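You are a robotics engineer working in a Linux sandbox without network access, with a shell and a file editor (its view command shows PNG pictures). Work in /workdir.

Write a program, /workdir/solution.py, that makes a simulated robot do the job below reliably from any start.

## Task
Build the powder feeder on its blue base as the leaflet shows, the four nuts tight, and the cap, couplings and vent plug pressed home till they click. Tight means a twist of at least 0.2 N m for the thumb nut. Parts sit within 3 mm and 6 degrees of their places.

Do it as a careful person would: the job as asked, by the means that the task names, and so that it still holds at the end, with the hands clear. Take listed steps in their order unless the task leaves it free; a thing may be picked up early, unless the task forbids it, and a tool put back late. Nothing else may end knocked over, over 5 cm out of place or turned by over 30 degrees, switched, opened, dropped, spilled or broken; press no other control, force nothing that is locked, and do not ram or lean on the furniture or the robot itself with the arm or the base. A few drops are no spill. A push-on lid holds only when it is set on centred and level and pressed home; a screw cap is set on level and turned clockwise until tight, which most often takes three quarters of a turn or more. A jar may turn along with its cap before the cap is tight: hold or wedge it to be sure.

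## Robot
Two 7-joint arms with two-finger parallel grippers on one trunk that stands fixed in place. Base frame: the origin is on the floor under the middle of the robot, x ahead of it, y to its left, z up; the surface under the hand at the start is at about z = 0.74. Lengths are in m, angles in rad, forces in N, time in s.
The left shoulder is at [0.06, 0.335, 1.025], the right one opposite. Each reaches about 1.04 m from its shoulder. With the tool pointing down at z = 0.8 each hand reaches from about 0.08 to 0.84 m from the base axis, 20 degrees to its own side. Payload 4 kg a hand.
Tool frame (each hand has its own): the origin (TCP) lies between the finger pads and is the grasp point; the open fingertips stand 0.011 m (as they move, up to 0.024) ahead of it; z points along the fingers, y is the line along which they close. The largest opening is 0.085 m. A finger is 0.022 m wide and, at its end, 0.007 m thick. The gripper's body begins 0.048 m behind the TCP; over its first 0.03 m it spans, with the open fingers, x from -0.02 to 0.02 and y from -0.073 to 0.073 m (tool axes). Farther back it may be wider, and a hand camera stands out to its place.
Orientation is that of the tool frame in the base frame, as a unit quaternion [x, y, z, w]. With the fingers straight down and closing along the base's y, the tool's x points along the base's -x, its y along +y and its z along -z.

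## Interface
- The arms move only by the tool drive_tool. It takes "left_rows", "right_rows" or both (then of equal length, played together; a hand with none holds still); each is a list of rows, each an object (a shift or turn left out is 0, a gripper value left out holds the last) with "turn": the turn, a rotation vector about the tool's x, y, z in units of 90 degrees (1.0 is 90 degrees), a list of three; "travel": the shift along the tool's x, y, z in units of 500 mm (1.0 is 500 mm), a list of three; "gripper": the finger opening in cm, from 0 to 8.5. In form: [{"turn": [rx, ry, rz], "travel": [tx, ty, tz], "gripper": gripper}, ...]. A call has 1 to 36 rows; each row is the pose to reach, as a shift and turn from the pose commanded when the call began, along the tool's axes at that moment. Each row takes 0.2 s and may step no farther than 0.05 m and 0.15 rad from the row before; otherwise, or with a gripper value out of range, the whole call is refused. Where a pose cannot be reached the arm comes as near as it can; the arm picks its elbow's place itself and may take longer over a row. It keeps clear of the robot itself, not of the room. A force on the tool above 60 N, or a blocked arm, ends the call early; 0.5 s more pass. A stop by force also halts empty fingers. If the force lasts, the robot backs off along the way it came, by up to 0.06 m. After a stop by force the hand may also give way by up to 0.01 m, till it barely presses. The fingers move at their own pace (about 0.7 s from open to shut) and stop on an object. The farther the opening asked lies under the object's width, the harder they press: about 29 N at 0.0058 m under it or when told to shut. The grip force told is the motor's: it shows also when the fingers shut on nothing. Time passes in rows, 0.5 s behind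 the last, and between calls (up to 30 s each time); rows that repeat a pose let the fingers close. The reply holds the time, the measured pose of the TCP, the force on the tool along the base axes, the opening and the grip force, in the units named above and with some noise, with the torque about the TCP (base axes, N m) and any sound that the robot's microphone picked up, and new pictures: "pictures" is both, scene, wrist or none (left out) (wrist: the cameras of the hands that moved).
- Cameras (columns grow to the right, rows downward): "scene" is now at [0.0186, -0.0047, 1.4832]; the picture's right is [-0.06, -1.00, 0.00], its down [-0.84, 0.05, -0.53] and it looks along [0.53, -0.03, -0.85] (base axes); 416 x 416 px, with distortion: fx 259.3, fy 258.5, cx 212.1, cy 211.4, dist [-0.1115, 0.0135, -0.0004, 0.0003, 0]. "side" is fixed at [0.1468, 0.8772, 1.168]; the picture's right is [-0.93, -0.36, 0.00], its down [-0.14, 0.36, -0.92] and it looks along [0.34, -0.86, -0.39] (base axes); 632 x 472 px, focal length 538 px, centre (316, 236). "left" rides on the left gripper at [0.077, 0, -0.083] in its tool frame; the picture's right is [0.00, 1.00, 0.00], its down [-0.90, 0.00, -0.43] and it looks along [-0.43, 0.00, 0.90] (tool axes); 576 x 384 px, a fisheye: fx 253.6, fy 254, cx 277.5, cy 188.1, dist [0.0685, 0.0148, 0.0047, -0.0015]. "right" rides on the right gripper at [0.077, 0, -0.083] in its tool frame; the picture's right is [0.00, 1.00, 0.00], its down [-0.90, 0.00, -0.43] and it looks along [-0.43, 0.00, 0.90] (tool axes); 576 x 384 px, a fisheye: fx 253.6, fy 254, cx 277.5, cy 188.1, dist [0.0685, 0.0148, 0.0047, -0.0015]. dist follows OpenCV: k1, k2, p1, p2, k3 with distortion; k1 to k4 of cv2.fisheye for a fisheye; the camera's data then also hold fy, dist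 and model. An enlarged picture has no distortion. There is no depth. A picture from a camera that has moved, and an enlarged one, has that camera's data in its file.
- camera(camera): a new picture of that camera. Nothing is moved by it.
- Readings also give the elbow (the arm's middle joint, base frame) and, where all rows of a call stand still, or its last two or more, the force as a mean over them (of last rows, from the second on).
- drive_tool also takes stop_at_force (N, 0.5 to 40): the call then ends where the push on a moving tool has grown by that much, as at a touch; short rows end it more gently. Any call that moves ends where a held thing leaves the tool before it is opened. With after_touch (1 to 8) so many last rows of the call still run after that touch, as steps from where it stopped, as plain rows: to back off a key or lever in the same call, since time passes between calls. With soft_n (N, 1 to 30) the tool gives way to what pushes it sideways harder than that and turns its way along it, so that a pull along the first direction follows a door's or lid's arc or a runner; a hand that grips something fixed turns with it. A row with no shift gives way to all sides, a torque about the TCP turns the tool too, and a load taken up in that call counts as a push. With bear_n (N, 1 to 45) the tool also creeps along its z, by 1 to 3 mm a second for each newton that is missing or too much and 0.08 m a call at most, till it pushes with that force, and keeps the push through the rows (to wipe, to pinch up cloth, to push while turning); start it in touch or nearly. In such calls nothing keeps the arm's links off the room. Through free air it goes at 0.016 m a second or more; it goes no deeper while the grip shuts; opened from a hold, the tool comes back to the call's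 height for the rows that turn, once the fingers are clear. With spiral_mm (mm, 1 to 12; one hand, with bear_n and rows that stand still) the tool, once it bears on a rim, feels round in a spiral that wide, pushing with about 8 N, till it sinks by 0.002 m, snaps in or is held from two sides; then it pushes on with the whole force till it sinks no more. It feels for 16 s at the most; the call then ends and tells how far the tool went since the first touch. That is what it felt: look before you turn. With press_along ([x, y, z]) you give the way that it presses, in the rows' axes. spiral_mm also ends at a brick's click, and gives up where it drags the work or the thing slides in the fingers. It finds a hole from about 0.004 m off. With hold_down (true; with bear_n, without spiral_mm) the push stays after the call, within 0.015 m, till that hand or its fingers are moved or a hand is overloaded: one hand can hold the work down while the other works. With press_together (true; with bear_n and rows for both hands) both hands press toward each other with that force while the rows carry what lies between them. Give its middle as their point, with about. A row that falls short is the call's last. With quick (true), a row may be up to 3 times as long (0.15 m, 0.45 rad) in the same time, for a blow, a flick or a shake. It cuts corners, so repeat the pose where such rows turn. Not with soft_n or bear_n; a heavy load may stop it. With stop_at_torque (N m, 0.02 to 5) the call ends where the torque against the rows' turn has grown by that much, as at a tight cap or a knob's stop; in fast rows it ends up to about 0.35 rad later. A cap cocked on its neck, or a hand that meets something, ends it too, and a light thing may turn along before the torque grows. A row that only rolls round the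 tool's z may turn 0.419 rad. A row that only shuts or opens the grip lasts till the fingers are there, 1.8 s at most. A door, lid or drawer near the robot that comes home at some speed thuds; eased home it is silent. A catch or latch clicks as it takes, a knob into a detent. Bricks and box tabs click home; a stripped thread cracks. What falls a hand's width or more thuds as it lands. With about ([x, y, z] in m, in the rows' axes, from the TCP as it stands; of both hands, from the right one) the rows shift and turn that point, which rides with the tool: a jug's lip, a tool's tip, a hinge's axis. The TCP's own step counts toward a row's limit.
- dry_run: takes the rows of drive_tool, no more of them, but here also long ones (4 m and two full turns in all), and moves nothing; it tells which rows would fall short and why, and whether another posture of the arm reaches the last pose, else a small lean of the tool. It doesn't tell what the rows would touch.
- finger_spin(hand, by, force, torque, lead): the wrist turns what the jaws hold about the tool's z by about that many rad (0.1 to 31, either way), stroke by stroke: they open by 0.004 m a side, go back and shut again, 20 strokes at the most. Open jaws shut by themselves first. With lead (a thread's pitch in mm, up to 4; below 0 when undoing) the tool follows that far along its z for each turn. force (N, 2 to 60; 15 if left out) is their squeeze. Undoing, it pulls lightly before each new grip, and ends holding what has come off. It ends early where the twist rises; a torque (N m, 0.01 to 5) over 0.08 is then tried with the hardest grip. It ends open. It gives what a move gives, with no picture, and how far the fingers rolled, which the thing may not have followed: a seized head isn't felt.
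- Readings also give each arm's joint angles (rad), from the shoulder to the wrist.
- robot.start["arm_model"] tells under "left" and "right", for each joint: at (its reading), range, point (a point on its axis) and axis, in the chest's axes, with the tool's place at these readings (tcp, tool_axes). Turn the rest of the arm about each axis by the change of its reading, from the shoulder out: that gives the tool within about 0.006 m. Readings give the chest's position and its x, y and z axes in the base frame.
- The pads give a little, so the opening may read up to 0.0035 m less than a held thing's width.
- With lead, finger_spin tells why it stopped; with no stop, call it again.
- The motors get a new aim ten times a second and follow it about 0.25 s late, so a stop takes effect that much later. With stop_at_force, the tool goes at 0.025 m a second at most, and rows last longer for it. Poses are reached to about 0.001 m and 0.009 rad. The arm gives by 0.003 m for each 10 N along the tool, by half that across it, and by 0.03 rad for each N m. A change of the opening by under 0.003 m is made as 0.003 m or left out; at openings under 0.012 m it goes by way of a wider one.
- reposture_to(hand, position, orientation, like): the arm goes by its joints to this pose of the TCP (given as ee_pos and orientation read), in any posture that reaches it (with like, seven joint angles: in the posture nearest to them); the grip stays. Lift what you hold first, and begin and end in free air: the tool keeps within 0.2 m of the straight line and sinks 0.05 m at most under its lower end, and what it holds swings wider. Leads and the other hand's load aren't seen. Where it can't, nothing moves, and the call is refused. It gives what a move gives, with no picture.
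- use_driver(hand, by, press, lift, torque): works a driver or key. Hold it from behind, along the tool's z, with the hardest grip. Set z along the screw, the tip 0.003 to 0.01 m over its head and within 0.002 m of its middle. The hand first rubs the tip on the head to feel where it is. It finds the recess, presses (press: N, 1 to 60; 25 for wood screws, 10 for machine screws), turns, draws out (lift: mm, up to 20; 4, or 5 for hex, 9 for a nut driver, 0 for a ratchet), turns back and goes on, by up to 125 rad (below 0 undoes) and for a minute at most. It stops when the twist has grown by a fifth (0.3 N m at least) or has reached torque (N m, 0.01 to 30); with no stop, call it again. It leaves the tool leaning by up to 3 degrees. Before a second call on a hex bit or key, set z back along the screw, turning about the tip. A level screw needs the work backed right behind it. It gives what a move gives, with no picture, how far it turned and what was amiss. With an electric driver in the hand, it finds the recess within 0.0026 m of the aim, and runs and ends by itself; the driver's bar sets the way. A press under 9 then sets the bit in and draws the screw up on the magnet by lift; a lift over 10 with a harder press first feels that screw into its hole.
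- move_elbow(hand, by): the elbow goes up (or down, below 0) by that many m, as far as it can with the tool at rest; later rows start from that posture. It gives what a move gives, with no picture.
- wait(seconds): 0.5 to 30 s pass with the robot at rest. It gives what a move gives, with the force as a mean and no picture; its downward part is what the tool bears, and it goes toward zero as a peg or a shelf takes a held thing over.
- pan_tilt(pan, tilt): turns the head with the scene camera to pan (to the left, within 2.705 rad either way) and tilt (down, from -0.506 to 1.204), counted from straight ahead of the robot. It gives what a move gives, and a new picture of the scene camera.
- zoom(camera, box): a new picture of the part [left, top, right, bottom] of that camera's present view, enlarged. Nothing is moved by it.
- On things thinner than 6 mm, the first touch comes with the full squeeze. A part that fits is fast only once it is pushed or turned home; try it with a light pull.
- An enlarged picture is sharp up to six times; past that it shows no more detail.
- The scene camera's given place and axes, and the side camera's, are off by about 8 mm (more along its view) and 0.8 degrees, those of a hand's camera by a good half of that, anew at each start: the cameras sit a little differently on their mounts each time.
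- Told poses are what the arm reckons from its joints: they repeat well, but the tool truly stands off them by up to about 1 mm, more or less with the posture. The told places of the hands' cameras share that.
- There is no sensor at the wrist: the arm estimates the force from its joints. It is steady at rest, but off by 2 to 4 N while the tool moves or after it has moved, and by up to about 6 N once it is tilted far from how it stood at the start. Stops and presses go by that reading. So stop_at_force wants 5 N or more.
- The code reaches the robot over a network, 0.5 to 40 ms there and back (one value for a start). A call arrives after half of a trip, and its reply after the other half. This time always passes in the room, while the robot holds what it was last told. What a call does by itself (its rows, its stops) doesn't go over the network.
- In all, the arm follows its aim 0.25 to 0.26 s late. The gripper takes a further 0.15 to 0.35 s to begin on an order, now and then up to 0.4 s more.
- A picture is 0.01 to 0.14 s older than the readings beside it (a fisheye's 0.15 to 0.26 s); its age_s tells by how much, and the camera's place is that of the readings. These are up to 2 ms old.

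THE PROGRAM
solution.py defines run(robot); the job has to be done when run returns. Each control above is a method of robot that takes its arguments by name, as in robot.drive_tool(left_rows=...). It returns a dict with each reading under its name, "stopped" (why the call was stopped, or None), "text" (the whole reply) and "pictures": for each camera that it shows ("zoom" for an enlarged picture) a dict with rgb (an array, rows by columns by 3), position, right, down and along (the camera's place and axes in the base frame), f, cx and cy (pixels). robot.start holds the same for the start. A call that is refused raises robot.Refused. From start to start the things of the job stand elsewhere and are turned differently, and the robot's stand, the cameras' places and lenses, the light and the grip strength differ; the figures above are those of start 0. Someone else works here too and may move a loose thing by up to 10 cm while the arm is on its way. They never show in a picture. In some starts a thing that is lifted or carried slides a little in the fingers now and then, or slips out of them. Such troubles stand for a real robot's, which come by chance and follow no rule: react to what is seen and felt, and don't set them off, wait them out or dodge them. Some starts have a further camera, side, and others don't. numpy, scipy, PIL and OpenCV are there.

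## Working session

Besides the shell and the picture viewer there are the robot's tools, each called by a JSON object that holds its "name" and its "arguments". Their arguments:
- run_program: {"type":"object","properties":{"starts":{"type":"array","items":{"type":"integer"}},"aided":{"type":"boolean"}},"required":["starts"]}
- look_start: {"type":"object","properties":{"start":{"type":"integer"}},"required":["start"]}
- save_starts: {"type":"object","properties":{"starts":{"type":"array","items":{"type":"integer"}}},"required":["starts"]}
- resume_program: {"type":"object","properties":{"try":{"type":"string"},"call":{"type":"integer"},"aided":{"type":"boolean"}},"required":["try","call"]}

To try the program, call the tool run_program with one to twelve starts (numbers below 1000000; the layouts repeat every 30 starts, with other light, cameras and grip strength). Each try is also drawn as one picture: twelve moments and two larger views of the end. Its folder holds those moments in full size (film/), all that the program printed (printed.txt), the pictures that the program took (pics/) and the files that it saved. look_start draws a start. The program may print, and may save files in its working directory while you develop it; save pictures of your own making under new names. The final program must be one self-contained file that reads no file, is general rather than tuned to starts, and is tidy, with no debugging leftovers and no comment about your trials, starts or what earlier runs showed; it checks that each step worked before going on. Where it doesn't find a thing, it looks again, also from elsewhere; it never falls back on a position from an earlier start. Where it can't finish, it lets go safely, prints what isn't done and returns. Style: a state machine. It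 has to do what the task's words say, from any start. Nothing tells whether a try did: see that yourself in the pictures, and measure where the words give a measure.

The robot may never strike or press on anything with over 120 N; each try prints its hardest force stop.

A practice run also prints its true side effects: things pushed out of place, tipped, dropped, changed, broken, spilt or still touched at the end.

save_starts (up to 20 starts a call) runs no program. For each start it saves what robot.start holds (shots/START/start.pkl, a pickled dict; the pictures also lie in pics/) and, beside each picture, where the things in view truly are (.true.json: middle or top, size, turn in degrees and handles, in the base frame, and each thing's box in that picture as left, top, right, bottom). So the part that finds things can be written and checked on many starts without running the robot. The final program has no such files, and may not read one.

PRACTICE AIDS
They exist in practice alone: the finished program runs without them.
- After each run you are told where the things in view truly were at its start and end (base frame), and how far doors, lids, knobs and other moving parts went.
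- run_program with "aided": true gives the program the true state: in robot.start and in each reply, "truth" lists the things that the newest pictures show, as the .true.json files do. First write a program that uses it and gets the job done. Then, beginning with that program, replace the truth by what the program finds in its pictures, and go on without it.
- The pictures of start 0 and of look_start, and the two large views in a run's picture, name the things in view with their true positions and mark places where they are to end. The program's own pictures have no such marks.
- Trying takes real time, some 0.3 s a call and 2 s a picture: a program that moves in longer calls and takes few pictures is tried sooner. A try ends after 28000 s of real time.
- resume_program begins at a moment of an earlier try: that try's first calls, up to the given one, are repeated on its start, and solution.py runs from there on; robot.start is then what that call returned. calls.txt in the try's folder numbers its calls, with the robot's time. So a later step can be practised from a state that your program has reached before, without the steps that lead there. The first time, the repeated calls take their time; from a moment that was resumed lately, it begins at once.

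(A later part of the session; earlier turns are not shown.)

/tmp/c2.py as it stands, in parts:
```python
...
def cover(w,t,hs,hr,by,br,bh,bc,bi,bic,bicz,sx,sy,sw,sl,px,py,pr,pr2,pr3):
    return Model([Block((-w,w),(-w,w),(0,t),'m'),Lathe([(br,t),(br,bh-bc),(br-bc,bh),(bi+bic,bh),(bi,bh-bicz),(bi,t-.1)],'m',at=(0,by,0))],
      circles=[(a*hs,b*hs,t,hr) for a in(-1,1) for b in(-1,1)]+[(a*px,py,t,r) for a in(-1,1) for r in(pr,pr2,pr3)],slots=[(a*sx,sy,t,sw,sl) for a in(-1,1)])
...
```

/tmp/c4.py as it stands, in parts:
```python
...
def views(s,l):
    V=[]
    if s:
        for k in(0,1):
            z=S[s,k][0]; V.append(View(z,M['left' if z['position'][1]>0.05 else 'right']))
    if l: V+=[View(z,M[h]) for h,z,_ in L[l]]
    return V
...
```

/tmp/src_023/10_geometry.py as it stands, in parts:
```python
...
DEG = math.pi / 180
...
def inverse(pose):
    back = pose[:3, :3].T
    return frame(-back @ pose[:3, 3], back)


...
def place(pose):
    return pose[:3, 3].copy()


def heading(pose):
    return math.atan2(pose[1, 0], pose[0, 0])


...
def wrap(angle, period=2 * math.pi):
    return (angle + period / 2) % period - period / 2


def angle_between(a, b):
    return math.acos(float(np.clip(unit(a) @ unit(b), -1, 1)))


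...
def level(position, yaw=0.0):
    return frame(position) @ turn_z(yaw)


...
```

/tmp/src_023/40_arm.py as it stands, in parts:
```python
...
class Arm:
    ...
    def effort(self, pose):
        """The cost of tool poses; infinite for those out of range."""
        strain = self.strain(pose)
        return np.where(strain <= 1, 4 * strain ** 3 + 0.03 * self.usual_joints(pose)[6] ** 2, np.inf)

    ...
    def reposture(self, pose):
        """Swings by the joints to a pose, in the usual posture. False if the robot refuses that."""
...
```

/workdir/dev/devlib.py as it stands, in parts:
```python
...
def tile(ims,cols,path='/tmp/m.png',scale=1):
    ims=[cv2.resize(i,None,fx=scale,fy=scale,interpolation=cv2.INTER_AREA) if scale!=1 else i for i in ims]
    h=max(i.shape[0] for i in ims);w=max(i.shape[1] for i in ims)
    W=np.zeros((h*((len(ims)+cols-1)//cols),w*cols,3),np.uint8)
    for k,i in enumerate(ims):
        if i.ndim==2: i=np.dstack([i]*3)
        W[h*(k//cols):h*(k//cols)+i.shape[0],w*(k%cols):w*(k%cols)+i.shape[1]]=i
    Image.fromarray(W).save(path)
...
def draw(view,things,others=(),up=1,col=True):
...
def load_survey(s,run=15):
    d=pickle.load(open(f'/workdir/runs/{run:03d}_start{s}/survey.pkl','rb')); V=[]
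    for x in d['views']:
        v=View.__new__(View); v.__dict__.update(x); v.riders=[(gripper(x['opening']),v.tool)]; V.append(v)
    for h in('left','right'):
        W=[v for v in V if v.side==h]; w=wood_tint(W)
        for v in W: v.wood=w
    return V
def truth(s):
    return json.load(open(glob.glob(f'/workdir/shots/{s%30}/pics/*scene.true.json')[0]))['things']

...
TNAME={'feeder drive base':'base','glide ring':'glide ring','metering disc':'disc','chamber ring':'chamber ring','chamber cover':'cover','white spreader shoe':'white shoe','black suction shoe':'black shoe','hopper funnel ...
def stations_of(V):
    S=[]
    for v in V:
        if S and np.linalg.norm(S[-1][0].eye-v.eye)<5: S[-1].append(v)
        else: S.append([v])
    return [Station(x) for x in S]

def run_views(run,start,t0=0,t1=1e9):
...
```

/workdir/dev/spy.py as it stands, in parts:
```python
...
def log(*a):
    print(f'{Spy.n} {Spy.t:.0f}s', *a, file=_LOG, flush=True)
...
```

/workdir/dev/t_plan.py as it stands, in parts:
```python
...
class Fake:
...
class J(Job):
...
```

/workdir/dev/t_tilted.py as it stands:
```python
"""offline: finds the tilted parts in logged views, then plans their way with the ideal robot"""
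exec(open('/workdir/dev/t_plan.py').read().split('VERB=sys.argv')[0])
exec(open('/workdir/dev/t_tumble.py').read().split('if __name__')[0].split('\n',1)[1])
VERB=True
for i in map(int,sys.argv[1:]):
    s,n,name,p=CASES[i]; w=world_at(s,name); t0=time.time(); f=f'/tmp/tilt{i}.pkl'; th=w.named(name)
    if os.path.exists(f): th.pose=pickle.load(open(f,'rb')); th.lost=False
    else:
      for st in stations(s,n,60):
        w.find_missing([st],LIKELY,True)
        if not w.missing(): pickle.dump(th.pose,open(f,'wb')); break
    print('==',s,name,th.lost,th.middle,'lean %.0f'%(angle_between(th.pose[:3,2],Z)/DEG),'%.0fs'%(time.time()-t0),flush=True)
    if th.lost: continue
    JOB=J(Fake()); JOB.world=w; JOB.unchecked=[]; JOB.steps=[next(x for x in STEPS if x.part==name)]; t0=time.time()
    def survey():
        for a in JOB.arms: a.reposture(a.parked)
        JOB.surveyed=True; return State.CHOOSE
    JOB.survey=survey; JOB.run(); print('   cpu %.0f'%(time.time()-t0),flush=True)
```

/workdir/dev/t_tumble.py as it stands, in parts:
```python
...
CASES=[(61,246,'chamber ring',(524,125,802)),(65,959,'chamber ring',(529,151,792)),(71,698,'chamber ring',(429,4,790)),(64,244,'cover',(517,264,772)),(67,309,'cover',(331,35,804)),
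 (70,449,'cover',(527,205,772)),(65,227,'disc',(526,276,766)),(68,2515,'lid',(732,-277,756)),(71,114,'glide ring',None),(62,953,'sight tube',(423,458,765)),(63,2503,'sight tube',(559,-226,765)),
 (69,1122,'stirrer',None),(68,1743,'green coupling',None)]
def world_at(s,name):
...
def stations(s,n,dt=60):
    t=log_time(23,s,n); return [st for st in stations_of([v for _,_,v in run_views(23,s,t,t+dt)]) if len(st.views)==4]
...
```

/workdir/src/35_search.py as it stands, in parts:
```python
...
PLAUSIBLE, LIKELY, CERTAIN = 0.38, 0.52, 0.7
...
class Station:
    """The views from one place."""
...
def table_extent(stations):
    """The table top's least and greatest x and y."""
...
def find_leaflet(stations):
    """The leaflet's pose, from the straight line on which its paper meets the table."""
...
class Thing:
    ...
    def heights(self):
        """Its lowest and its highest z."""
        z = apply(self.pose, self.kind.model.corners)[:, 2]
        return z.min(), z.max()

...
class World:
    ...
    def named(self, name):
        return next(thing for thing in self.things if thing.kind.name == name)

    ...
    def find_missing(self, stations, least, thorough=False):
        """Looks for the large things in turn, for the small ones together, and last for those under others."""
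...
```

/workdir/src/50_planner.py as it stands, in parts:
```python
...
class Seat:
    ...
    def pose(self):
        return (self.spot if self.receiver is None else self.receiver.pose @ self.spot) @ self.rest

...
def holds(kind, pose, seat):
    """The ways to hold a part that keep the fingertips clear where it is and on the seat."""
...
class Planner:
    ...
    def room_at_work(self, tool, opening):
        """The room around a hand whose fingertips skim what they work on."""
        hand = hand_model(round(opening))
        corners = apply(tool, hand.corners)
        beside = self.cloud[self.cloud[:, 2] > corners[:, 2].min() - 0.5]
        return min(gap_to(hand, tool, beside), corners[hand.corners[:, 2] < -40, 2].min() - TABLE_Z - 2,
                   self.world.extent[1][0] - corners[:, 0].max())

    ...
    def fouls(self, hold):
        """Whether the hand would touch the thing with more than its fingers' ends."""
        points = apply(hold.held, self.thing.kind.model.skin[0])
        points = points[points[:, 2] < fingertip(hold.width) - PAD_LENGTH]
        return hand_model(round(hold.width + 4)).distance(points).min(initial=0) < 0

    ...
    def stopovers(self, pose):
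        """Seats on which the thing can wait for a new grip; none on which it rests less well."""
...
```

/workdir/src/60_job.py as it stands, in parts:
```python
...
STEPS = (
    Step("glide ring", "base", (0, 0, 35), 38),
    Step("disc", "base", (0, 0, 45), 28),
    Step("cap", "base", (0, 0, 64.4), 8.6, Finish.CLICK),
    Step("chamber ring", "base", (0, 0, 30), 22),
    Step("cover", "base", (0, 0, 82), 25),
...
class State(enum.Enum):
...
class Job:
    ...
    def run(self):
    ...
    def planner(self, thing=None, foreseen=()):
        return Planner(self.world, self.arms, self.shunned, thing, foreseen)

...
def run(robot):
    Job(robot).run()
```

```bash
cd /workdir && cat src/30_vision.py
```

```text
# ---------------------------------------------------------------------------
# Pictures and model fitting
# ---------------------------------------------------------------------------

TOLD_MOUNT = frame((77.0, 0.0, -83.0), [[0, -1, 0], [1, 0, 0], [0, 0, 1]]) @ turn(-X * 25.5 * DEG)
EDGE_BINS = 8

# Each paint's tint against that of the table, and how far it may stray.
PAINTS = {
    "wood": ((0.0, 0.0, -0.1), (0.08, 0.11, 0.6)),
    "blue": ((-0.55, 0.8, -0.45), (0.35, 0.33, 1.0)),
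    "green": ((-0.9, -0.15, -0.15), (0.45, 0.3, 1.0)),
    "red": ((0.7, 0.1, -0.7), (0.4, 0.3, 1.0)),
    "orange": ((0.35, -0.4, -0.3), (0.2, 0.35, 1.0)),
    "yellow": ((-0.02, -0.75, 0.0), (0.17, 0.45, 0.8)),
    "brass": ((0.04, -0.5, -0.2), (0.2, 0.36, 1.1)),
    "white": ((-0.17, 0.28, 0.25), (0.14, 0.19, 0.6)),
    "metal": ((-0.19, 0.32, 0.0), (0.14, 0.18, 1.0)),
    "slate": ((-0.22, 0.38, -0.7), (0.15, 0.2, 0.6)),
    "black": ((-0.12, 0.24, -1.2), (0.2, 0.28, 0.7)),
    "clear": ((-0.11, 0.17, 0.0), (0.11, 0.15, 0.5)),
}
SHINY = ("brass", "metal", "white", "clear")


def sample(image, uv):
    """Bilinear values of an image at pixel positions of any shape."""
    flat = uv.reshape(-1, 2).astype(np.float32) - 0.5
    padded = np.zeros((-(-len(flat) // 512) * 512, 2), np.float32)
    padded[:len(flat)] = flat
    values = cv2.remap(image, padded.reshape(-1, 512, 2), None, cv2.INTER_LINEAR,
                       borderMode=cv2.BORDER_CONSTANT)
    return values.reshape(len(padded), -1)[:len(flat)].reshape(uv.shape[:-1] + image.shape[2:])


def likeness(tints, paint, lying=False):
    """How much tints look like a paint, from 0 to 1. A lying clear tube shows both its walls, and so looks grey."""
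    if lying and paint == "clear":
        return np.maximum(likeness(tints, "clear"), likeness(tints, "metal"))
    middle, spread = np.array(PAINTS[paint], np.float32)
    alike = 1 / (1 + (((tints[..., :3] - middle) / spread) ** 2).sum(-1) ** 3)
    return np.maximum(alike, tints[..., 3]) if paint in SHINY else alike


class View:
    """A picture, its camera's pose, and the things that rode with the camera."""

    def __init__(self, picture, mount=TOLD_MOUNT, riders=(), wood=None):
        self.rgb = np.ascontiguousarray(picture["rgb"])
        self.focal = np.array([picture["f"], picture.get("fy", picture["f"])])
        self.centre = np.array([picture["cx"], picture["cy"]])
        self.size = np.array(self.rgb.shape[1::-1])
        self.lens = picture["dist"] if picture.get("model") == "fisheye" else None
        axes = np.array([picture["right"], picture["down"], picture["along"]]).T
        told = frame(1000 * np.array(picture["position"]), Rotation.from_matrix(axes).as_matrix())
        self.tool = told @ inverse(TOLD_MOUNT)
        self.riders = [(model, self.tool @ pose) for model, pose in riders]
        self.wood = wood
        self.set_mount(mount)

    def set_mount(self, mount):
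        self.pose = self.tool @ mount
        self.back, self.eye = inverse(self.pose), place(self.pose)

    def image_of(self, local):
        """Pixels of points given in the camera's frame."""
        if self.lens is None:
            return self.centre + self.focal * local[..., :2] / np.maximum(local[..., 2:], 1e-3)
        radius = np.linalg.norm(local[..., :2], axis=-1, keepdims=True) + 1e-9
        angle = np.arctan2(radius, local[..., 2:])
        bent = angle * (1 + sum(k * angle ** (2 * i + 2) for i, k in enumerate(self.lens)))
        return self.centre + self.focal * local[..., :2] / radius * bent

    def project(self, points):
        return self.image_of(apply(self.back, points))

    def rays(self, uv):
        local = (np.asarray(uv, float) - self.centre) / self.focal
        return np.concatenate([local, np.ones_like(local[..., :1])], -1) @ self.pose[:3, :3].T

    def on_level(self, uv, z):
        rays = self.rays(uv)
        return self.eye + rays * (z - self.eye[2]) / rays[..., 2:]

    def contains(self, uv, margin=3):
        return np.all((uv > margin) & (uv < self.size - margin), axis=-1)

    def scale(self, point):
        """Pixels per mm at a point."""
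        return self.focal[0] / max(apply(self.back, point)[2], 1.0)

    def shows(self, points, others=()):
        """Which points lie in the picture with nothing known before them."""
        seen = self.contains(self.project(points))
        seen[seen] = ~hidden(self.eye, points[seen], [*others, *self.riders])
        return seen

    def tints(self):
        """At a third of the size: logs of red over green, blue over green and green; and glare."""
        small = cv2.resize(self.rgb, tuple(self.size // 3), interpolation=cv2.INTER_AREA)
        red, green, blue = np.moveaxis(np.log(small + np.float32(8)), 2, 0)
        return np.dstack([red - green, blue - green, green, small[..., :2].min(2) > 238])

    def tint_at(self, points):
        """The tints that the picture has at these points, against that of the table."""
        return sample(self.tints, np.clip(self.project(points), 2, self.size - 2) / 3) - self.wood

    @functools.lru_cache(maxsize=6)
    def gradients(self):
        """Gradients along u and v of brightness and colour, in 1/32 of the picture's grain."""
        log = np.log(self.rgb.astype(np.float32) + 30)
        red, green, blue = np.moveaxis(log, 2, 0)
        along_u, along_v = [], []
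        for plane, blur in (((red + green + blue) / 3, 0.9), ((red - blue) / 2, 1.2),
                            (green - (red + blue) / 2, 1.2)):
            plane = cv2.GaussianBlur(plane, (0, 0), blur)
            du, dv = cv2.Scharr(plane, -1, 1, 0), cv2.Scharr(plane, -1, 0, 1)
            grain = max(0.75 * (np.median(np.abs(du[::5, ::5])) + np.median(np.abs(dv[::5, ::5]))), 0.038)
            along_u.append((32 / grain * du).astype(np.int16))
            along_v.append((32 / grain * dv).astype(np.int16))
        return cv2.merge(along_u), cv2.merge(along_v)

    def ridges(self):
        """The weight of the sharp edge at each pixel and the direction across it, both in bytes."""
        gu, gv = (g.astype(np.float32) / 32 for g in self.gradients())
        uu, vv, uv = (np.einsum("ijk,ijk->ij", a, b) for a, b in ((gu, gu), (gv, gv), (gu, gv)))
        angle = 0.5 * np.arctan2(2 * uv, uu - vv)
        strength = np.sqrt((uu + vv + np.hypot(uu - vv, 2 * uv)) / 2)
        v, u = np.nonzero(strength > 1.5)
        at, across = np.stack([u, v], 1) + 0.5, np.stack([np.cos(angle[v, u]), np.sin(angle[v, u])], 1)
        weight = np.zeros(strength.shape, np.uint8)
        if len(at):
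            near, far = ([sample(strength, at + side * gap * across) for side in (-1, 1)] for gap in (1, 3))
            here = strength[v, u]
            weight[v, u] = 255 * (here >= np.maximum(*near)) * edge_weight(here - np.minimum(*far))
        return weight, (angle % math.pi * 255.9 / math.pi).astype(np.uint8)

    @functools.lru_cache(maxsize=6)
    def edge_maps(self, blur):
        return edge_maps(*self.ridges, blur)


def edge_maps(weight, angle, blur):
    """For each edge direction, how close each pixel is to a sharp edge of that direction."""
    disc = cv2.getStructuringElement(cv2.MORPH_ELLIPSE, (2 * blur + 1,) * 2)
    width = 256 // EDGE_BINS
    along = [np.abs((angle - np.uint8(k * width)).view(np.int8).astype(np.int16)) < 0.85 * width
             for k in range(EDGE_BINS)]
    return np.array([cv2.GaussianBlur(cv2.dilate(weight * mask, disc), (0, 0), 0.6 * blur) for mask in along])


def edge_bins(along):
    """Which edge map serves for edges that run in these directions."""
    return np.round(np.arctan2(-along[..., 0], along[..., 1]) * EDGE_BINS / math.pi).astype(int) % EDGE_BINS


def edge_weight(strength):
    """0 for grain, near 1 for a plain edge."""
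    excess = np.maximum(strength - 1.5, 0)
    return excess / (excess + 2.5)


class Outline:
    """The points on a model's edges that a view shows, with the edges' normals in the picture."""

    def __init__(self, view, model, pose, others=(), spacing=5.0):
        self.view = view
        self.scale = view.scale(apply(pose, model.middle))
        local, tangents, numbers = model.edges(apply(inverse(pose), view.eye), spacing / self.scale)
        points = apply(pose, local)
        uv = view.project(points)
        keep = np.flatnonzero(view.shows(points, [(model, pose), *others]))
        along = view.project(points[keep] + 0.1 * tangents[keep] @ pose[:3, :3].T) - uv[keep]
        clear = np.linalg.norm(along, axis=1) > 0.012 * self.scale
        keep, along = keep[clear], unit(along[clear])
        self.local, self.points, self.uv, self.numbers = local[keep], points[keep], uv[keep], numbers[keep]
        self.along, self.normals = along, along[:, ::-1] * [1, -1]

    def __len__(self):
        return len(self.uv)

    def offsets(self, reach):
        """Offset in pixels from each point to the likeliest edge within reach, and its weight."""
        steps = np.arange(-math.ceil(reach) - 3, math.ceil(reach) + 3.1, 0.5)
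        uv = (self.uv[:, None, None] + steps[None, :, None, None] * self.normals[:, None, None]
              + np.array([-2.0, 0, 2.0])[None, None, :, None] * self.along[:, None, None])
        gu, gv = (sample(g, uv).mean(2) / 32 for g in self.view.gradients())
        profile = np.linalg.norm(gu * self.normals[:, None, :1] + gv * self.normals[:, None, 1:], axis=2)
        mid, before, after = profile[:, 6:-6], profile[:, 5:-7], profile[:, 7:-5]
        sharp = edge_weight(mid - np.minimum(profile[:, :-12], profile[:, 12:]))
        sharp *= (mid >= before) & (mid > after)
        where = steps[6:-6] + 0.25 * (after - before) / np.maximum(2 * mid - before - after, 1e-6)
        best = np.argmax(sharp * np.exp(-2 * (steps[6:-6] / reach) ** 2), axis=1)
        rows = np.arange(len(best))
        weight = sharp[rows, best]
        return np.where(weight > 0, where[rows, best], 0), weight

    def matches(self):
        """How well each point lies on an edge of the picture, from 0 to 1."""
        if len(self) < 8:
            return np.zeros(len(self))
        reach = max(1.2, 0.25 * self.scale)
        offsets, weights = self.offsets(2 * reach)
        return np.minimum(2 * weights, 1) * np.exp(-0.5 * (offsets / reach) ** 2)

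    def runs_along(self, other):
        """Which points lie on edges of another outline."""
        if not len(self) or not len(other):
            return np.zeros(len(self), bool)
        gaps, nearest = KDTree(other.uv).query(self.uv, k=[1, 2, 3])
        nearest = np.minimum(nearest, len(other) - 1)
        normals = other.normals[nearest]
        return np.any((gaps < 5 + 1.5 * self.scale) & (np.abs(dot(normals, self.normals[:, None])) > 0.97)
                      & (np.abs(dot(normals, other.uv[nearest] - self.uv[:, None])) < 1.5 * self.scale), axis=1)

    def slopes(self, origin):
        """Pixels along the normals for a shift of the points and for a turn about the origin."""
        moved = np.stack([self.view.project(self.points + 0.01 * axis) - self.uv for axis in (X, Y, Z)], 1)
        by_shift = np.einsum("nij,nj->ni", moved, self.normals) / 0.01
        return np.hstack([by_shift, np.cross(self.points - origin, by_shift)])


def moved(pose, six):
    """A pose shifted and turned about its own origin, along the axes of the base frame."""
    return frame(place(pose) + six[:3], turn(six[3:])[:3, :3] @ pose[:3, :3])


def scan(model, poses, views, grid, step, others=()):
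    """Edge score of each pose (rows) moved by each shift of the grid (columns); longer outlines count more."""
    scores, counts = np.zeros((len(poses), len(grid))), np.zeros(len(poses))
    for k, pose in enumerate(poses):
        for view in views:
            outline = Outline(view, model, pose, others, spacing=max(4.0, view.scale(place(pose)) * step))
            if len(outline) < 8:
                continue
            maps = view.edge_maps(int(np.clip(round(0.6 * step * outline.scale), 1, 12)))
            thin = slice(None, None, len(outline) // 250 + 1)
            bins = edge_bins(outline.along[thin])
            points, shifts = apply(view.back, outline.points[thin]), grid @ view.back[:3, :3].T
            for first in range(0, len(grid), 500):
                pixels = view.image_of(points + shifts[first:first + 500, None])
                u, v = np.moveaxis(np.clip(pixels, 0, view.size - 1).astype(int), 2, 0)
                scores[k, first:first + 500] += maps[bins, v, u].mean(1) * len(outline) ** 0.5
            counts[k] += len(outline) ** 0.5
    return scores / (255 * counts.max(initial=1))


def lattice(reach, step, axes=(X, Y)):
    """Shifts on a grid along the axes, as far as reach (one number, or one for each axis)."""
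    reach = np.broadcast_to(reach, len(axes))
    ticks = [np.arange(-(r // step), r // step + 1) * step for r in reach]
    return np.array(list(itertools.product(*ticks))) @ np.array(axes)


def polish(model, pose, views, spread, others=(), reaches=(1.2, 0.7, 0.4, 0.3), axes=None):
    """Fits a pose to the edges of the views.

    spread holds how far the pose may be off along and about each of the axes, 0 where it is known.
    """
    basis = np.kron(np.eye(2), np.eye(3) if axes is None else axes) * np.asarray(spread, float)
    total = np.zeros(6)
    for reach in reaches:
        rows, offsets, weights = [], [], []
        for view in views:
            outline = Outline(view, model, pose, others)
            if len(outline):
                pixels = max(reach * outline.scale, 1.5)
                offset, weight = outline.offsets(pixels)
                rows.append(outline.slopes(place(pose)) @ basis / pixels)
                offsets.append(offset / pixels)
                weights.append(weight)
        if not rows:
            break
        change = robust_step(np.vstack(rows), np.concatenate(offsets), np.concatenate(weights), total)
        total += change
        pose = moved(pose, basis @ change)
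    return pose


def robust_step(rows, offsets, weights, total):
    """Least squares that shrugs off wrong matches; total + result is held toward zero."""
    change = np.zeros(rows.shape[1])
    for width in (0.6, 0.45, 0.3, 0.25):
        w = weights / (1 + ((offsets - rows @ change) / width) ** 2) ** 2
        normal = rows.T @ (rows * w[:, None]) + np.eye(len(change))
        change = np.linalg.solve(normal, rows.T @ (w * offsets) - total)
    return change


def support(model, pose, views, others=()):
    """The share of a thing's outlines that lies on edges of the pictures."""
    return mean_of([Outline(view, model, pose, others).matches() for view in views])


def mean_of(arrays):
    return sum(float(array.sum()) for array in arrays) / max(sum(len(array) for array in arrays), 1)


def refit(model, pose, views, grid, spread, others=(), turns=((0, 0, 0),), axes=None, pivot=None):
    """Tries the shifts of a grid and the turns about a pivot on a pose, and polishes the best outcome."""
    pivot = frame(apply(pose, model.middle) if pivot is None else pivot)
    poses = [pivot @ turn(vector) @ inverse(pivot) @ pose for vector in turns]
    scores = scan(model, poses, views, grid, 0.7, others) - 0.002 * np.linalg.norm(grid, axis=1)
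    best, nudge = np.unravel_index(scores.argmax(), scores.shape)
    return polish(model, frame(grid[nudge]) @ poses[best], views, spread, others, axes=axes)


def wood_tint(views):
    """The tint of the table top in one camera's pictures."""
    tints = np.vstack([view.tints[::4, ::4].reshape(-1, 4) for view in views])
    wooden = (np.abs(tints[:, 0] - 0.25) < 0.18) & (np.abs(tints[:, 1] + 0.42) < 0.22) & (tints[:, 3] == 0)
    return np.median(tints[wooden], axis=0)


def paint_match(model, pose, views, others=()):
    """The share of a thing's visible surface that has the right colour."""
    local, paints = model.skin
    points, matches = apply(pose, local), [np.zeros(1)]
    for view in views:
        seen = view.shows(points, [(model, pose), *others])
        matches += [likeness(view.tint_at(points[seen & (paints == paint)]), paint, abs(pose[2, 2]) < 0.7)
                    for paint in sorted(set(paints[seen]))]
    return float(np.concatenate(matches).mean())
```

```bash
cd /workdir && (timeout 560 python dev/t_plan.py q 1 2 3 4 5 6 7 8 9 10 11 12 > /tmp/plan_a.txt 2>&1 &) ; cat > /tmp/c6.py <<'EOF'
exec(open('/workdir/dev/t_plan.py').read().split('VERB=sys.argv')[0])
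exec(open('/workdir/dev/t_tumble.py').read().split('if __name__')[0].split('\n',1)[1])
VERB=True
i=6; s,n,name,p=CASES[i]; w=world_at(s,name); th=w.named(name); th.pose=pickle.load(open('/tmp/tilt6.pkl','rb')); th.lost=False
print(th.middle, th.heights, th.pose)
for t in w.things:
    if t is not th and t.pose is not None and np.linalg.norm(t.middle-th.middle)<160: print(t.kind.name,t.middle,t.heights,t.fitted)
JOB=J(Fake()); JOB.world=w; pl=JOB.planner(th)
st=pl.stopovers(th.pose); print(len(st))
H=list(holds(th.kind,th.pose,st[0])); print(len(H))
for h in H[:400]:
    take=h.start@inverse(h.held)
    print('%.1f'%h.cost,[float('%.1f'%a.effort(take)) for a in JOB.arms],'room %.1f'%pl.room_at_work(take,h.width+4),pl.fouls(h), h.rough)
EOF
python /tmp/c6.py | head -70
```

```text
[526.17 275.94 765.58] (np.float64(739.3805636946481), np.float64(779.7398122575408)) [[  0.92   0.4    0.03 525.84]
 [ -0.36   0.86  -0.38 279.52]
 [ -0.18   0.33   0.93 756.78]
 [  0.     0.     0.     1.  ]]
cover [545.8  289.06 756.  ] (np.float64(740.0), np.float64(772.0)) False
nut [490.55 184.16 747.5 ] (np.float64(740.0), np.float64(755.0)) False
7
176
0.2 [0.2, inf] room -3.0 False False
0.6 [0.5, inf] room -3.1 False False
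0.3 [0.1, inf] room -3.0 False False
1.3 [1.0, 0.8] room -3.3 False False
0.5 [0.1, inf] room -3.0 False False
1.9 [1.5, 0.0] room -3.2 False False
0.6 [0.0, inf] room -3.0 False False
2.3 [1.8, 0.1] room -3.0 False False
0.6 [0.0, inf] room -3.1 False False
2.8 [2.4, 0.9] room -2.3 False False
0.6 [0.0, inf] room -3.1 False False
2.9 [2.9, 2.2] room -2.0 False False
0.9 [0.0, inf] room -3.2 False False
2.5 [3.5, 1.6] room -4.7 False False
2.2 [3.9, 3.3] room -9.9 False False
0.2 [0.0, inf] room -3.0 False False
0.3 [0.1, inf] room -3.0 False False
0.6 [0.0, inf] room -3.1 False False
0.5 [0.1, inf] room -3.0 False False
1.3 [0.0, 2.5] room -3.3 False False
0.6 [0.2, inf] room -3.0 False False
1.9 [0.0, 1.8] room -3.2 False False
0.6 [0.3, inf] room -3.1 False False
2.3 [0.0, 1.2] room -3.0 False False
0.6 [0.6, inf] room -3.1 False False
2.8 [0.0, 1.0] room -2.3 False False
0.9 [0.9, inf] room -3.2 False False
2.9 [0.0, 2.2] room -2.0 False False
1.6 [1.4, inf] room -3.3 False False
2.2 [1.9, inf] room -3.3 False False
0.1 [0.7, inf] room -2.8 False False
0.1 [1.7, 3.7] room -2.8 False False
0.2 [0.6, inf] room -2.8 False False
0.5 [2.6, 0.7] room -2.7 False False
0.2 [0.7, inf] room -2.8 False False
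1.0 [3.2, 0.1] room -2.7 False False
0.2 [0.6, inf] room -2.8 False False
1.4 [3.6, 0.0] room -2.7 False False
0.2 [0.4, inf] room -2.8 False False
1.8 [4.0, 0.2] room -4.0 False False
0.3 [0.1, inf] room -2.8 False False
2.0 [inf, 0.5] room -7.8 False False
0.5 [0.0, inf] room -2.7 False False
1.9 [inf, 0.5] room -19.9 False False
1.8 [inf, 1.6] room -17.4 False False
0.1 [0.1, inf] room -2.8 False False
0.2 [0.5, inf] room -2.8 False False
0.1 [0.0, 3.8] room -2.8 False False
0.2 [0.7, inf] room -2.8 False False
0.5 [0.0, 1.1] room -2.7 False False
0.2 [0.6, inf] room -2.8 False False
1.0 [0.0, 0.6] room -2.7 False False
0.2 [0.5, inf] room -2.8 False False
1.4 [0.0, 0.4] room -2.7 False False
0.3 [0.9, inf] room -2.8 False False
1.8 [0.0, 0.3] room -2.7 False False
0.5 [1.8, inf] room -2.7 False False
2.0 [0.0, 0.4] room -7.8 False False
1.1 [2.9, inf] room -2.7 False False
1.7 [4.0, inf] room -2.9 True False
0.3 [3.4, inf] room -2.8 False False
0.8 [inf, 1.6] room -2.6 False False
```

```bash
cd /workdir && grep -n "found cover\|found disc\|>> cover\|>> disc\|inspect cover\|SETBACK" runs/023_start65/log.txt | head -30 | cut -c1-200; cat > /tmp/c6b.py <<'EOF'
exec(open('/workdir/dev/t_tumble.py').read().split('if __name__')[0])
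i=6; s,n,name,p=CASES[i]; w=world_at(s,name); th=w.named(name); pose=pickle.load(open('/tmp/tilt6.pkl','rb'))
st=stations(s,n,30)[0]
tile([draw(v,[(th.kind.model,pose),w.cover.shape],[]) for v in st.views],2,path='/tmp/c6.png',scale=0.8)
EOF
python /tmp/c6b.py
```

```text
40:99 97s  found cover 0.76 [545.8  289.06 756.  ] lean 0 yaw 176
41:99 97s  found disc 0.92 [490.85 540.8  749.5 ] lean 0 yaw 83
76:105 133s !!! SETBACK PICK glide ring the glide ring has moved
85:109 137s !!! SETBACK INSPECT glide ring the glide ring is not where it was
113:131 164s !!! SETBACK ALIGN glide ring the glide ring slipped out of the fingers
129:144 196s !!! SETBACK INSPECT glide ring the glide ring is not where it was
139:163 217s >> cover l PARK  c0.0 hc0.0 w40 | d552 t-10 s0.00 room 12 | d510 t-10 s0.00 room 25
142:167 232s  inspect cover sup 0.90 [546.16 289.06 740.41] z-axis[0. 0.] yaw 176.5 eye 181 pts 765
161:180 250s !!! SETBACK ALIGN glide ring the cover slipped out of the fingers
204:210 283s >> disc l SET  c0.1 hc0.0 w27 | d533 t-10 s0.00 room 25 | d658 t-10 s0.00 room 11
224:227 307s !!! SETBACK ALIGN disc the disc slipped out of the fingers
230:234 312s  found cover 0.84 [523.8  364.16 756.  ] lean 0 yaw 167
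232:240 319s  found disc 0.55 [525.7  280.35 749.5 ] lean 0 yaw 84
234:240 319s >> disc l SET  c2.3 hc0.1 w27 | d485 t-18 s0.00 room 4 | d645 t-18 s0.00 room 11
239:244 326s !!! SETBACK INSPECT disc the disc is not where it was
275:396 477s !!! SETBACK SEARCH disc not found: disc
284:416 496s  found disc 0.50 [528.52 281.01 749.5 ] lean 0 yaw 84
286:416 496s >> disc l SET  c2.5 hc0.1 w27 | d488 t-18 s0.00 room 3 | d645 t-18 s0.00 room 11
291:420 502s !!! SETBACK INSPECT disc the disc is not where it was
337:582 673s !!! SETBACK SEARCH disc not found: disc
385:746 854s !!! SETBACK SEARCH disc not found: disc
433:910 1029s !!! SETBACK SEARCH disc not found: disc
501:959 1094s !!! SETBACK ALIGN chamber ring the chamber ring slipped out of the fingers
559:1133 1315s !!! SETBACK SEARCH chamber ring not found: chamber ring
573:1145 1332s !!! SETBACK INSPECT chamber ring the chamber ring is not where it was
625:1313 1537s !!! SETBACK SEARCH chamber ring not found: chamber ring
678:1482 1748s !!! SETBACK SEARCH chamber ring not found: chamber ring
740:1660 1988s !!! SETBACK SEARCH chamber ring not found: chamber ring
```

View /tmp/c6.png

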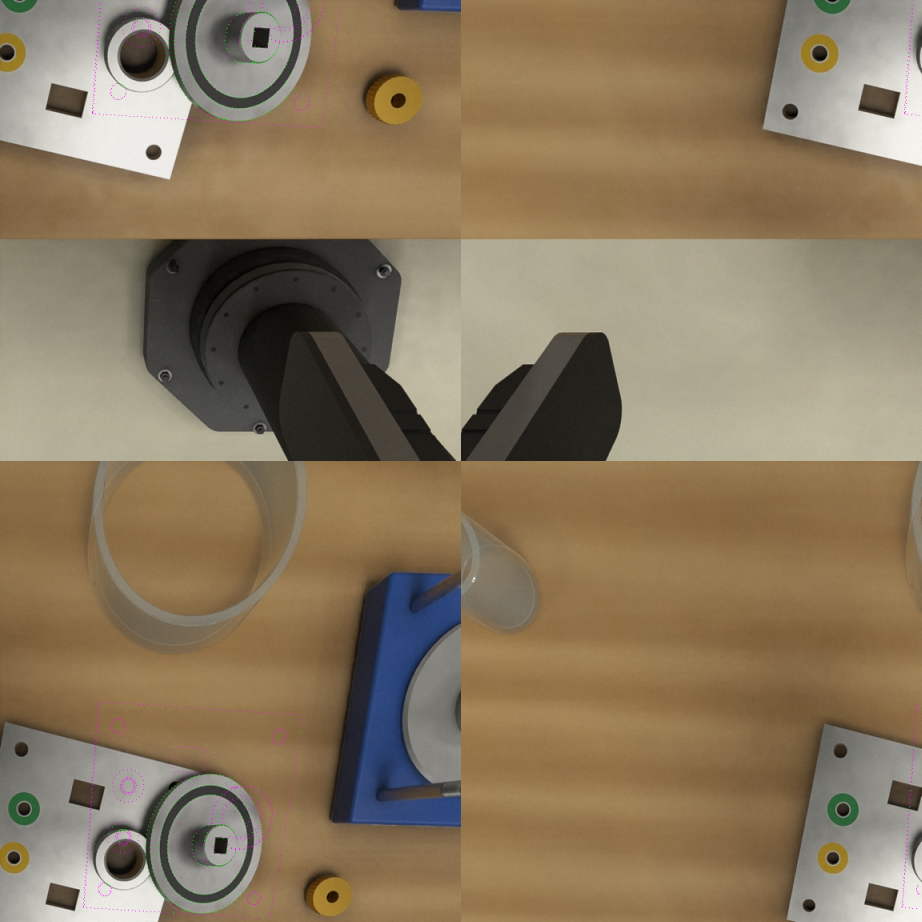

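```bash
cd /workdir && cat > /tmp/c6c.py <<'EOF'
exec(open('/workdir/dev/t_plan.py').read().split('VERB=sys.argv')[0])
exec(open('/workdir/dev/t_tumble.py').read().split('if __name__')[0].split('\n',1)[1])
VERB=True
i=6; s,n,name,p=CASES[i]; w=world_at(s,name); th=w.named(name); th.pose=pickle.load(open('/tmp/tilt6.pkl','rb')); th.lost=False
w.cover.pose=level((523.8,364.16,740),167*DEG)
JOB=J(Fake()); JOB.world=w; JOB.unchecked=[]; JOB.steps=[next(x for x in STEPS if x.part==name)]; t0=time.time()
def survey():
    for a in JOB.arms: a.reposture(a.parked)
    JOB.surveyed=True; return State.CHOOSE
JOB.survey=survey; JOB.run(); print('   cpu %.0f'%(time.time()-t0),flush=True)
EOF
python /tmp/c6c.py; python dev/t_tilted.py 0 1 2; cat /tmp/t9.py; cat /tmp/plan_a.txt
```

```text
  disc            l SET          c1.0 hc0.1 w27 | d473 t1 s0.28 room 24 | d530 t22 s0.09 room 9
The feeder is built.
   cpu 2
== 61 chamber ring False [524.19 125.43 800.55] lean 79 0s
  chamber ring    l SET          c4.0 hc0.6 w5 | d413 t-45 s0.71 room 25 | d552 t34 s0.24 room 12
The feeder is built.
   cpu 2
== 65 chamber ring False [529.16 150.85 792.97] lean 11 0s
  chamber ring    l SET          c0.7 hc0.0 w5 | d511 t0 s0.00 room 23 | d670 t-11 s0.13 room 22
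The feeder is built.
   cpu 3
== 71 chamber ring False [429.14   3.31 789.69] lean 27 0s
  chamber ring    r SET          c0.8 hc0.2 w5 | d584 t-25 s0.03 room 25 | d502 t2 s0.08 room 18
The feeder is built.
   cpu 3
exec(open('/workdir/dev/devlib.py').read())
cv2.setNumThreads(1)
_as=World.assign
def assign(self,search,finds):
    _as(self,search,finds)
    for t in self.things:
        for f in finds:
            if f.pose is t.pose: t.score=f.score
World.assign=assign
for s in map(int,sys.argv[2:]):
    V=load_survey(s,int(sys.argv[1])); t0=time.time(); S=stations_of(V); W=World(); W.extent=table_extent(S); W.leaflet=find_leaflet(S); lf=W.leaflet
    W.find_missing(S); T=truth(s)
    if W.missing(): print('missing',[t.kind.name for t in W.missing()]); W.find_on_top(S)
    print('==',s,*W.extent,None if lf is None else (place(lf)[:2],round(heading(lf)/DEG,1)),'%.1fs'%(time.time()-t0),' '.join('%.0f'%(100*t.score) for t in W.things if t.pose is not None))
    nn=0
    for th in W.things:
        k=th.kind
        if th.pose is None: print('   ',k.name,'NONE'); continue
        c=th.middle; tt=[t for t in T if TNAME[t['name']]==k.name]; lean=angle_between(th.pose[:3,2],Z)/DEG
        e=min([(np.linalg.norm(1000*np.array(t['centre'][:2])-c[:2]),wrap(heading(th.pose)-t['yaw']*DEG,2*math.pi/max(k.turns,1))/DEG if k.turns else 0) for t in tt],default=(0,0))
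        bad=e[0]>4 or abs(e[1])>10
        if k.name=='nut' and bad: nn+=1; bad=nn>1
        if bad or th.score<.55 or (lean>1)!=(k.name.split()[-1] in('coupling','plug')) or th.heights[0]>745: print(f'    {k.name:16s} {th.score:.2f} {c} lean {lean:.0f} yaw {heading(th.pose)/DEG:.0f} err {e[0]:.1f} {e[1]:.0f}')
    pickle.dump(({i:t.pose for i,t in enumerate(W.things)},W.extent,W.leaflet),open(f'/workdir/dev/worlds/{s}.pkl','wb'))
    im=mosaic(V).astype(np.uint8).copy(); Image.fromarray(im).save(f'/workdir/dev/worlds/{s}.jpg')
```

```bash
cd /workdir && cat dev/devlib.py | tail -60; cat /tmp/plan_a.txt; ls runs | tr '\n' ' '; df -h /workdir | tail -1
```

```text
                if len(L2)!=len(L): continue
                J[:,j]=(((L2[idx]-L[idx])/1e-4)@pose[:3,:3].T*sl[:,:3]).sum(1)
            J[:,n+3*iv:n+3*iv+3]=sl[:,:3]
            rows.append(np.hstack([sl,J])*S/px);offs.append(a/px);ws.append(w)
        ch=robust_step(np.vstack(rows),np.concatenate(offs),np.concatenate(ws),tot); tot+=ch; ch=ch*S
        pose=moved(pose,ch[:6]); dv+=ch[6+n:].reshape(-1,3)
        for j,k in enumerate(names): P[k]+=ch[6+j]
    m=build(**P)
    print({k:round(float(x),2) for k,x in P.items()},place(pose),round(heading(pose)/DEG,2),'sup',np.array([support(m,shift(*d)@pose,[v],others) for v,d in zip(views,dv)]))
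    return P,pose,m,dv
import json
def load_view(run,n,mount=None,riders=()):
    f=glob.glob(f'/workdir/runs/{run:03d}_*/pics/{n:03d}_zoom.png')[0]
    d=json.load(open(f[:-3]+'json')); d['rgb']=np.array(Image.open(f).convert('RGB'))
    return View(d,TOLD_MOUNT if mount is None else mount,riders)
def load_survey(s,run=15):
    d=pickle.load(open(f'/workdir/runs/{run:03d}_start{s}/survey.pkl','rb')); V=[]
    for x in d['views']:
        v=View.__new__(View); v.__dict__.update(x); v.riders=[(gripper(x['opening']),v.tool)]; V.append(v)
    for h in('left','right'):
        W=[v for v in V if v.side==h]; w=wood_tint(W)
        for v in W: v.wood=w
    return V
def truth(s):
    return json.load(open(glob.glob(f'/workdir/shots/{s%30}/pics/*scene.true.json')[0]))['things']

def mosaic(V,fn=lambda v:v.rgb,res=1.5,z=740,div=1):
    xx,yy=np.meshgrid(np.arange(1050,150,-res),np.arange(750,-750,-res),indexing='ij'); P=np.dstack([xx,yy,np.full_like(xx,z)]).reshape(-1,3)
    acc=None; ws=np.zeros(len(P))+1e-12
    for v in V:
        k=v.shows(P); d=unit(P[k]-v.eye); w=(-d[:,2])**40
        val=sample(fn(v),v.project(P[k])/div).reshape(k.sum(),-1)
        if acc is None: acc=np.zeros((len(P),val.shape[1]))
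        acc[k]+=val*w[:,None]; ws[k]+=w
    return (acc/ws[:,None]).reshape(xx.shape+(-1,))
TNAME={'feeder drive base':'base','glide ring':'glide ring','metering disc':'disc','chamber ring':'chamber ring','chamber cover':'cover','white spreader shoe':'white shoe','black suction shoe':'black shoe','hopper funnel':'funnel','stirrer cone':'stirrer','sight tube':'sight tube','powder sieve':'sieve','hopper lid':'lid','red hub cap':'cap','thumb nut':'nut'}
def stations_of(V):
    S=[]
    for v in V:
        if S and np.linalg.norm(S[-1][0].eye-v.eye)<5: S[-1].append(v)
        else: S.append([v])
    return [Station(x) for x in S]

def run_views(run,start,t0=0,t1=1e9):
    "list of (time, side, View) of a logged run"
    import re
    d0=f'/workdir/runs/{run:03d}_start{start}'
    times=[float(l.split()[1]) for l in open(d0+'/calls.txt') if l.split()[-1]=='zoom']
    files=sorted(glob.glob(d0+'/pics/*_zoom.png'),key=lambda f:int(os.path.basename(f).split('_')[0]))
    moves=[(float(m[1]),m[2],float(m[3])) for l in open(d0+'/log.txt') if (m:=re.match(r'\d+ (\d+)s   (?:drive|repos|finge) ([lr]) .* w([0-9.]+) g',l))]
    M=pickle.load(open(d0+'/mounts.pkl','rb')); out=[]
    for t,f in zip(times,files):
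        if not t0<=t<=t1: continue
        _,h,w=[m for m in moves if m[0]<=t-0.2][-1]; side='left' if h=='l' else 'right'
        d=json.load(open(f[:-3]+'json')); d['rgb']=np.array(Image.open(f).convert('RGB'))
        mount,wood,off=M[side]; d['position']=np.array(d['position'])-off/1000
        out.append((t,side,View(d,mount,[(gripper(w),np.eye(4))],wood)))
    return out
def log_time(run,start,call):
    return next(float(l.split()[1][:-1]) for l in open(f'/workdir/runs/{run:03d}_start{start}/log.txt') if l.split()[0].isdigit() and int(l.split()[0])>=call)
003_start0 004_start0 005_start0 006_start0 007_start0 008_start0 009_start0 010_start0 011_start0 012_start0 013_start0 014_start0 015_start1 015_start12 015_start2 015_start21 015_start25 015_start3 015_start4 015_start5 015_start6 015_start7 015_start8 015_start9 016_start10 016_start11 016_start13 016_start14 016_start15 016_start16 016_start17 016_start18 016_start19 016_start20 016_start22 016_start23 017_start1 017_start11 017_start12 017_start14 017_start17 017_start2 017_start21 017_start3 017_start4 017_start5 017_start6 017_start7 018_start2 018_start25 018_start3 018_start6 019_start31 019_start32 019_start33 019_start34 019_start35 019_start36 019_start37 019_start38 019_start41 019_start42 019_start44 019_start51 020_start41 021_start24 021_start26 021_start27 021_start28 021_start29 021_start30 021_start39 021_start40 021_start43 021_start50 021_start52 021_start81 022_start27 023_start60 023_start61 023_start62 023_start63 023_start64 023_start65 023_start66 023_start67 023_start68 023_start69 023_start70 023_start71 /dev/vda        252G  9.9G   72G  13% /
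```

```bash
cd /workdir && cat > dev/t_survey.py <<'EOF'
"""offline: the survey detector on logged surveys; args RUN:START ..."""
exec(open('/workdir/dev/devlib.py').read())
cv2.setNumThreads(1)
_as=World.assign
def assign(self,search,finds,least):
    _as(self,search,finds,least)
    for t in self.things:
        for f in finds:
            if f.pose is t.pose: t.score=f.score
World.assign=assign
for a in sys.argv[1:]:
    run,s=map(int,a.split(':'))
    if run<17: V=load_survey(s,run); S=stations_of(V)
    else:
        t1=next(float(l.split()[1][:-1]) for l in open(f'/workdir/runs/{run:03d}_start{s}/log.txt') if ' mount left' in l)
        S=[st for st in stations_of([v for _,_,v in run_views(run,s,0,t1) if abs(v.eye[2]-1145)<80 or 1]) if len(st.views)>=4]
        S=[Station(st.views[:4]) for st in S][:8]
    t0=time.time(); W=World(); W.extent=table_extent(S); W.leaflet=find_leaflet(S); lf=W.leaflet
    W.find_missing(S,PLAUSIBLE); T=truth(s)
    print('==',a,len(S),'leaflet',None if lf is None else place(lf)[:2],'%.1fs'%(time.time()-t0),' '.join('%.0f'%(100*getattr(t,'score',0)) for t in W.things),flush=True)
    nn=0
    for th in W.things:
        k=th.kind
        if th.pose is None: print('   ',k.name,'NONE'); continue
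        c=th.middle; tt=[t for t in T if TNAME[t['name']]==k.name]; lean=angle_between(th.pose[:3,2],Z)/DEG
        e=min([(np.linalg.norm(1000*np.array(t['centre'][:2])-c[:2]),wrap(heading(th.pose)-t['yaw']*DEG,2*math.pi/max(k.turns,1))/DEG if k.turns else 0) for t in tt],default=(0,0))
        bad=e[0]>4 or abs(e[1])>10
        if k.name=='nut' and bad: nn+=1; bad=nn>1
        if bad or getattr(th,'score',0)<.55 or (lean>1)!=(k.name.split()[-1] in('coupling','plug')) or th.heights[0]>745: print(f'    {k.name:16s} {getattr(th,"score",0):.2f} {c} lean {lean:.0f} yaw {heading(th.pose)/DEG:.0f} err {e[0]:.1f} {e[1]:.0f}',flush=True)
EOF
timeout 570 python dev/t_survey.py 16:10 16:11 16:13 16:14 16:15 16:16 16:17 16:18 16:19 16:20 16:22 16:23; cat /tmp/plan_a.txt
```

```text
== 16:10 8 leaflet [828. 228.] 49.8s 93 68 86 93 85 68 68 66 72 83 94 83 78 77 67 83 82 76 69 83 75
    disc             0.93 [458.65 413.94 749.5 ] lean 0 yaw 60 err 1.0 -11
== 16:11 8 leaflet [663. 219.] 55.8s 92 77 75 83 80 66 68 70 67 64 83 91 78 69 0 83 79 77 55 75 66
    yellow coupling NONE
== 16:13 8 leaflet [687. 366.] 47.9s 94 74 84 88 85 63 62 72 74 79 69 79 84 78 70 80 75 70 52 72 70
    nut              0.52 [ 312.42 -127.8   747.5 ] lean 0 yaw -0 err 0.6 0
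== 16:14 8 leaflet [840. 360.] 51.9s 85 71 74 83 80 65 68 73 63 81 93 71 80 64 64 81 80 80 80 71 63
== 16:15 8 leaflet [672. 387.] 32.8s 92 75 85 86 80 71 73 70 74 77 79 72 83 77 78 87 86 78 70 91 75
== 16:16 8 leaflet [762. 342.] 53.6s 87 73 80 92 79 60 70 74 68 78 76 76 83 69 71 77 75 69 67 67 69
== 16:17 8 leaflet [723. 447.] 45.4s 86 76 90 95 85 68 72 70 74 79 84 84 74 79 69 85 82 82 67 76 72
== 16:18 8 leaflet [816. 315.] 52.2s 89 72 93 91 80 64 74 76 76 85 78 87 83 70 63 78 77 74 74 79 69
    disc             0.91 [439.68 374.52 749.5 ] lean 0 yaw 60 err 0.8 -11
== 16:19 8 leaflet [723. 297.] 51.5s 93 78 91 91 80 64 54 75 73 83 73 72 80 73 73 84 83 81 72 67 78
    sieve            0.54 [ 363.12 -188.71  750.  ] lean 0 yaw 0 err 2.5 0
== 16:20 8 leaflet [705. 387.] 42.8s 95 84 88 90 83 72 69 72 74 81 83 78 78 62 78 83 81 80 80 73 79
== 16:22 8 leaflet [822. 495.] 42.1s 91 80 85 86 82 66 60 73 71 83 77 84 76 69 67 84 83 83 83 77 71
    disc             0.86 [567.65 546.12 749.5 ] lean 0 yaw 0 err 0.9 -12
== 1
  yellow coupling l PARK         c10.0 hc2.0 w31 | d662 t10 s0.02 room 14 | d519 t10 s0.22 room 25
  vent plug       r PARK         c7.3 hc0.1 w18 | d386 t-18 s0.13 room 25 | d538 t-18 s0.00 room 18
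The feeder is built.
   hops 31 cpu 104 sim 834
== 2
  yellow coupling r PARK         c8.5 hc0.0 w16 | d633 t0 s0.00 room 9 | d500 t0 s0.25 room 23
  green coupling  r PARK         c8.2 hc0.1 w16 | d380 t-25 s0.05 room 25 | d601 t-25 s0.36 room 25
The feeder is built.
   hops 31 cpu 128 sim 858
== 3
  green coupling  r PARK         c8.4 hc0.1 w16 | d693 t18 s0.45 room 12 | d640 t18 s0.02 room 25
The feeder is built.
   hops 31 cpu 102 sim 766
== 4
  black shoe      r PARK         c9.5 hc2.0 w58 | d600 t0 s0.00 room 7 | d539 t0 s0.10 room 25
  vent plug       r PARK         c7.4 hc0.0 w18 | d409 t-10 s0.28 room 25 | d521 t-10 s0.00 room 24
The feeder is built.
   hops 34 cpu 134 sim 920
```

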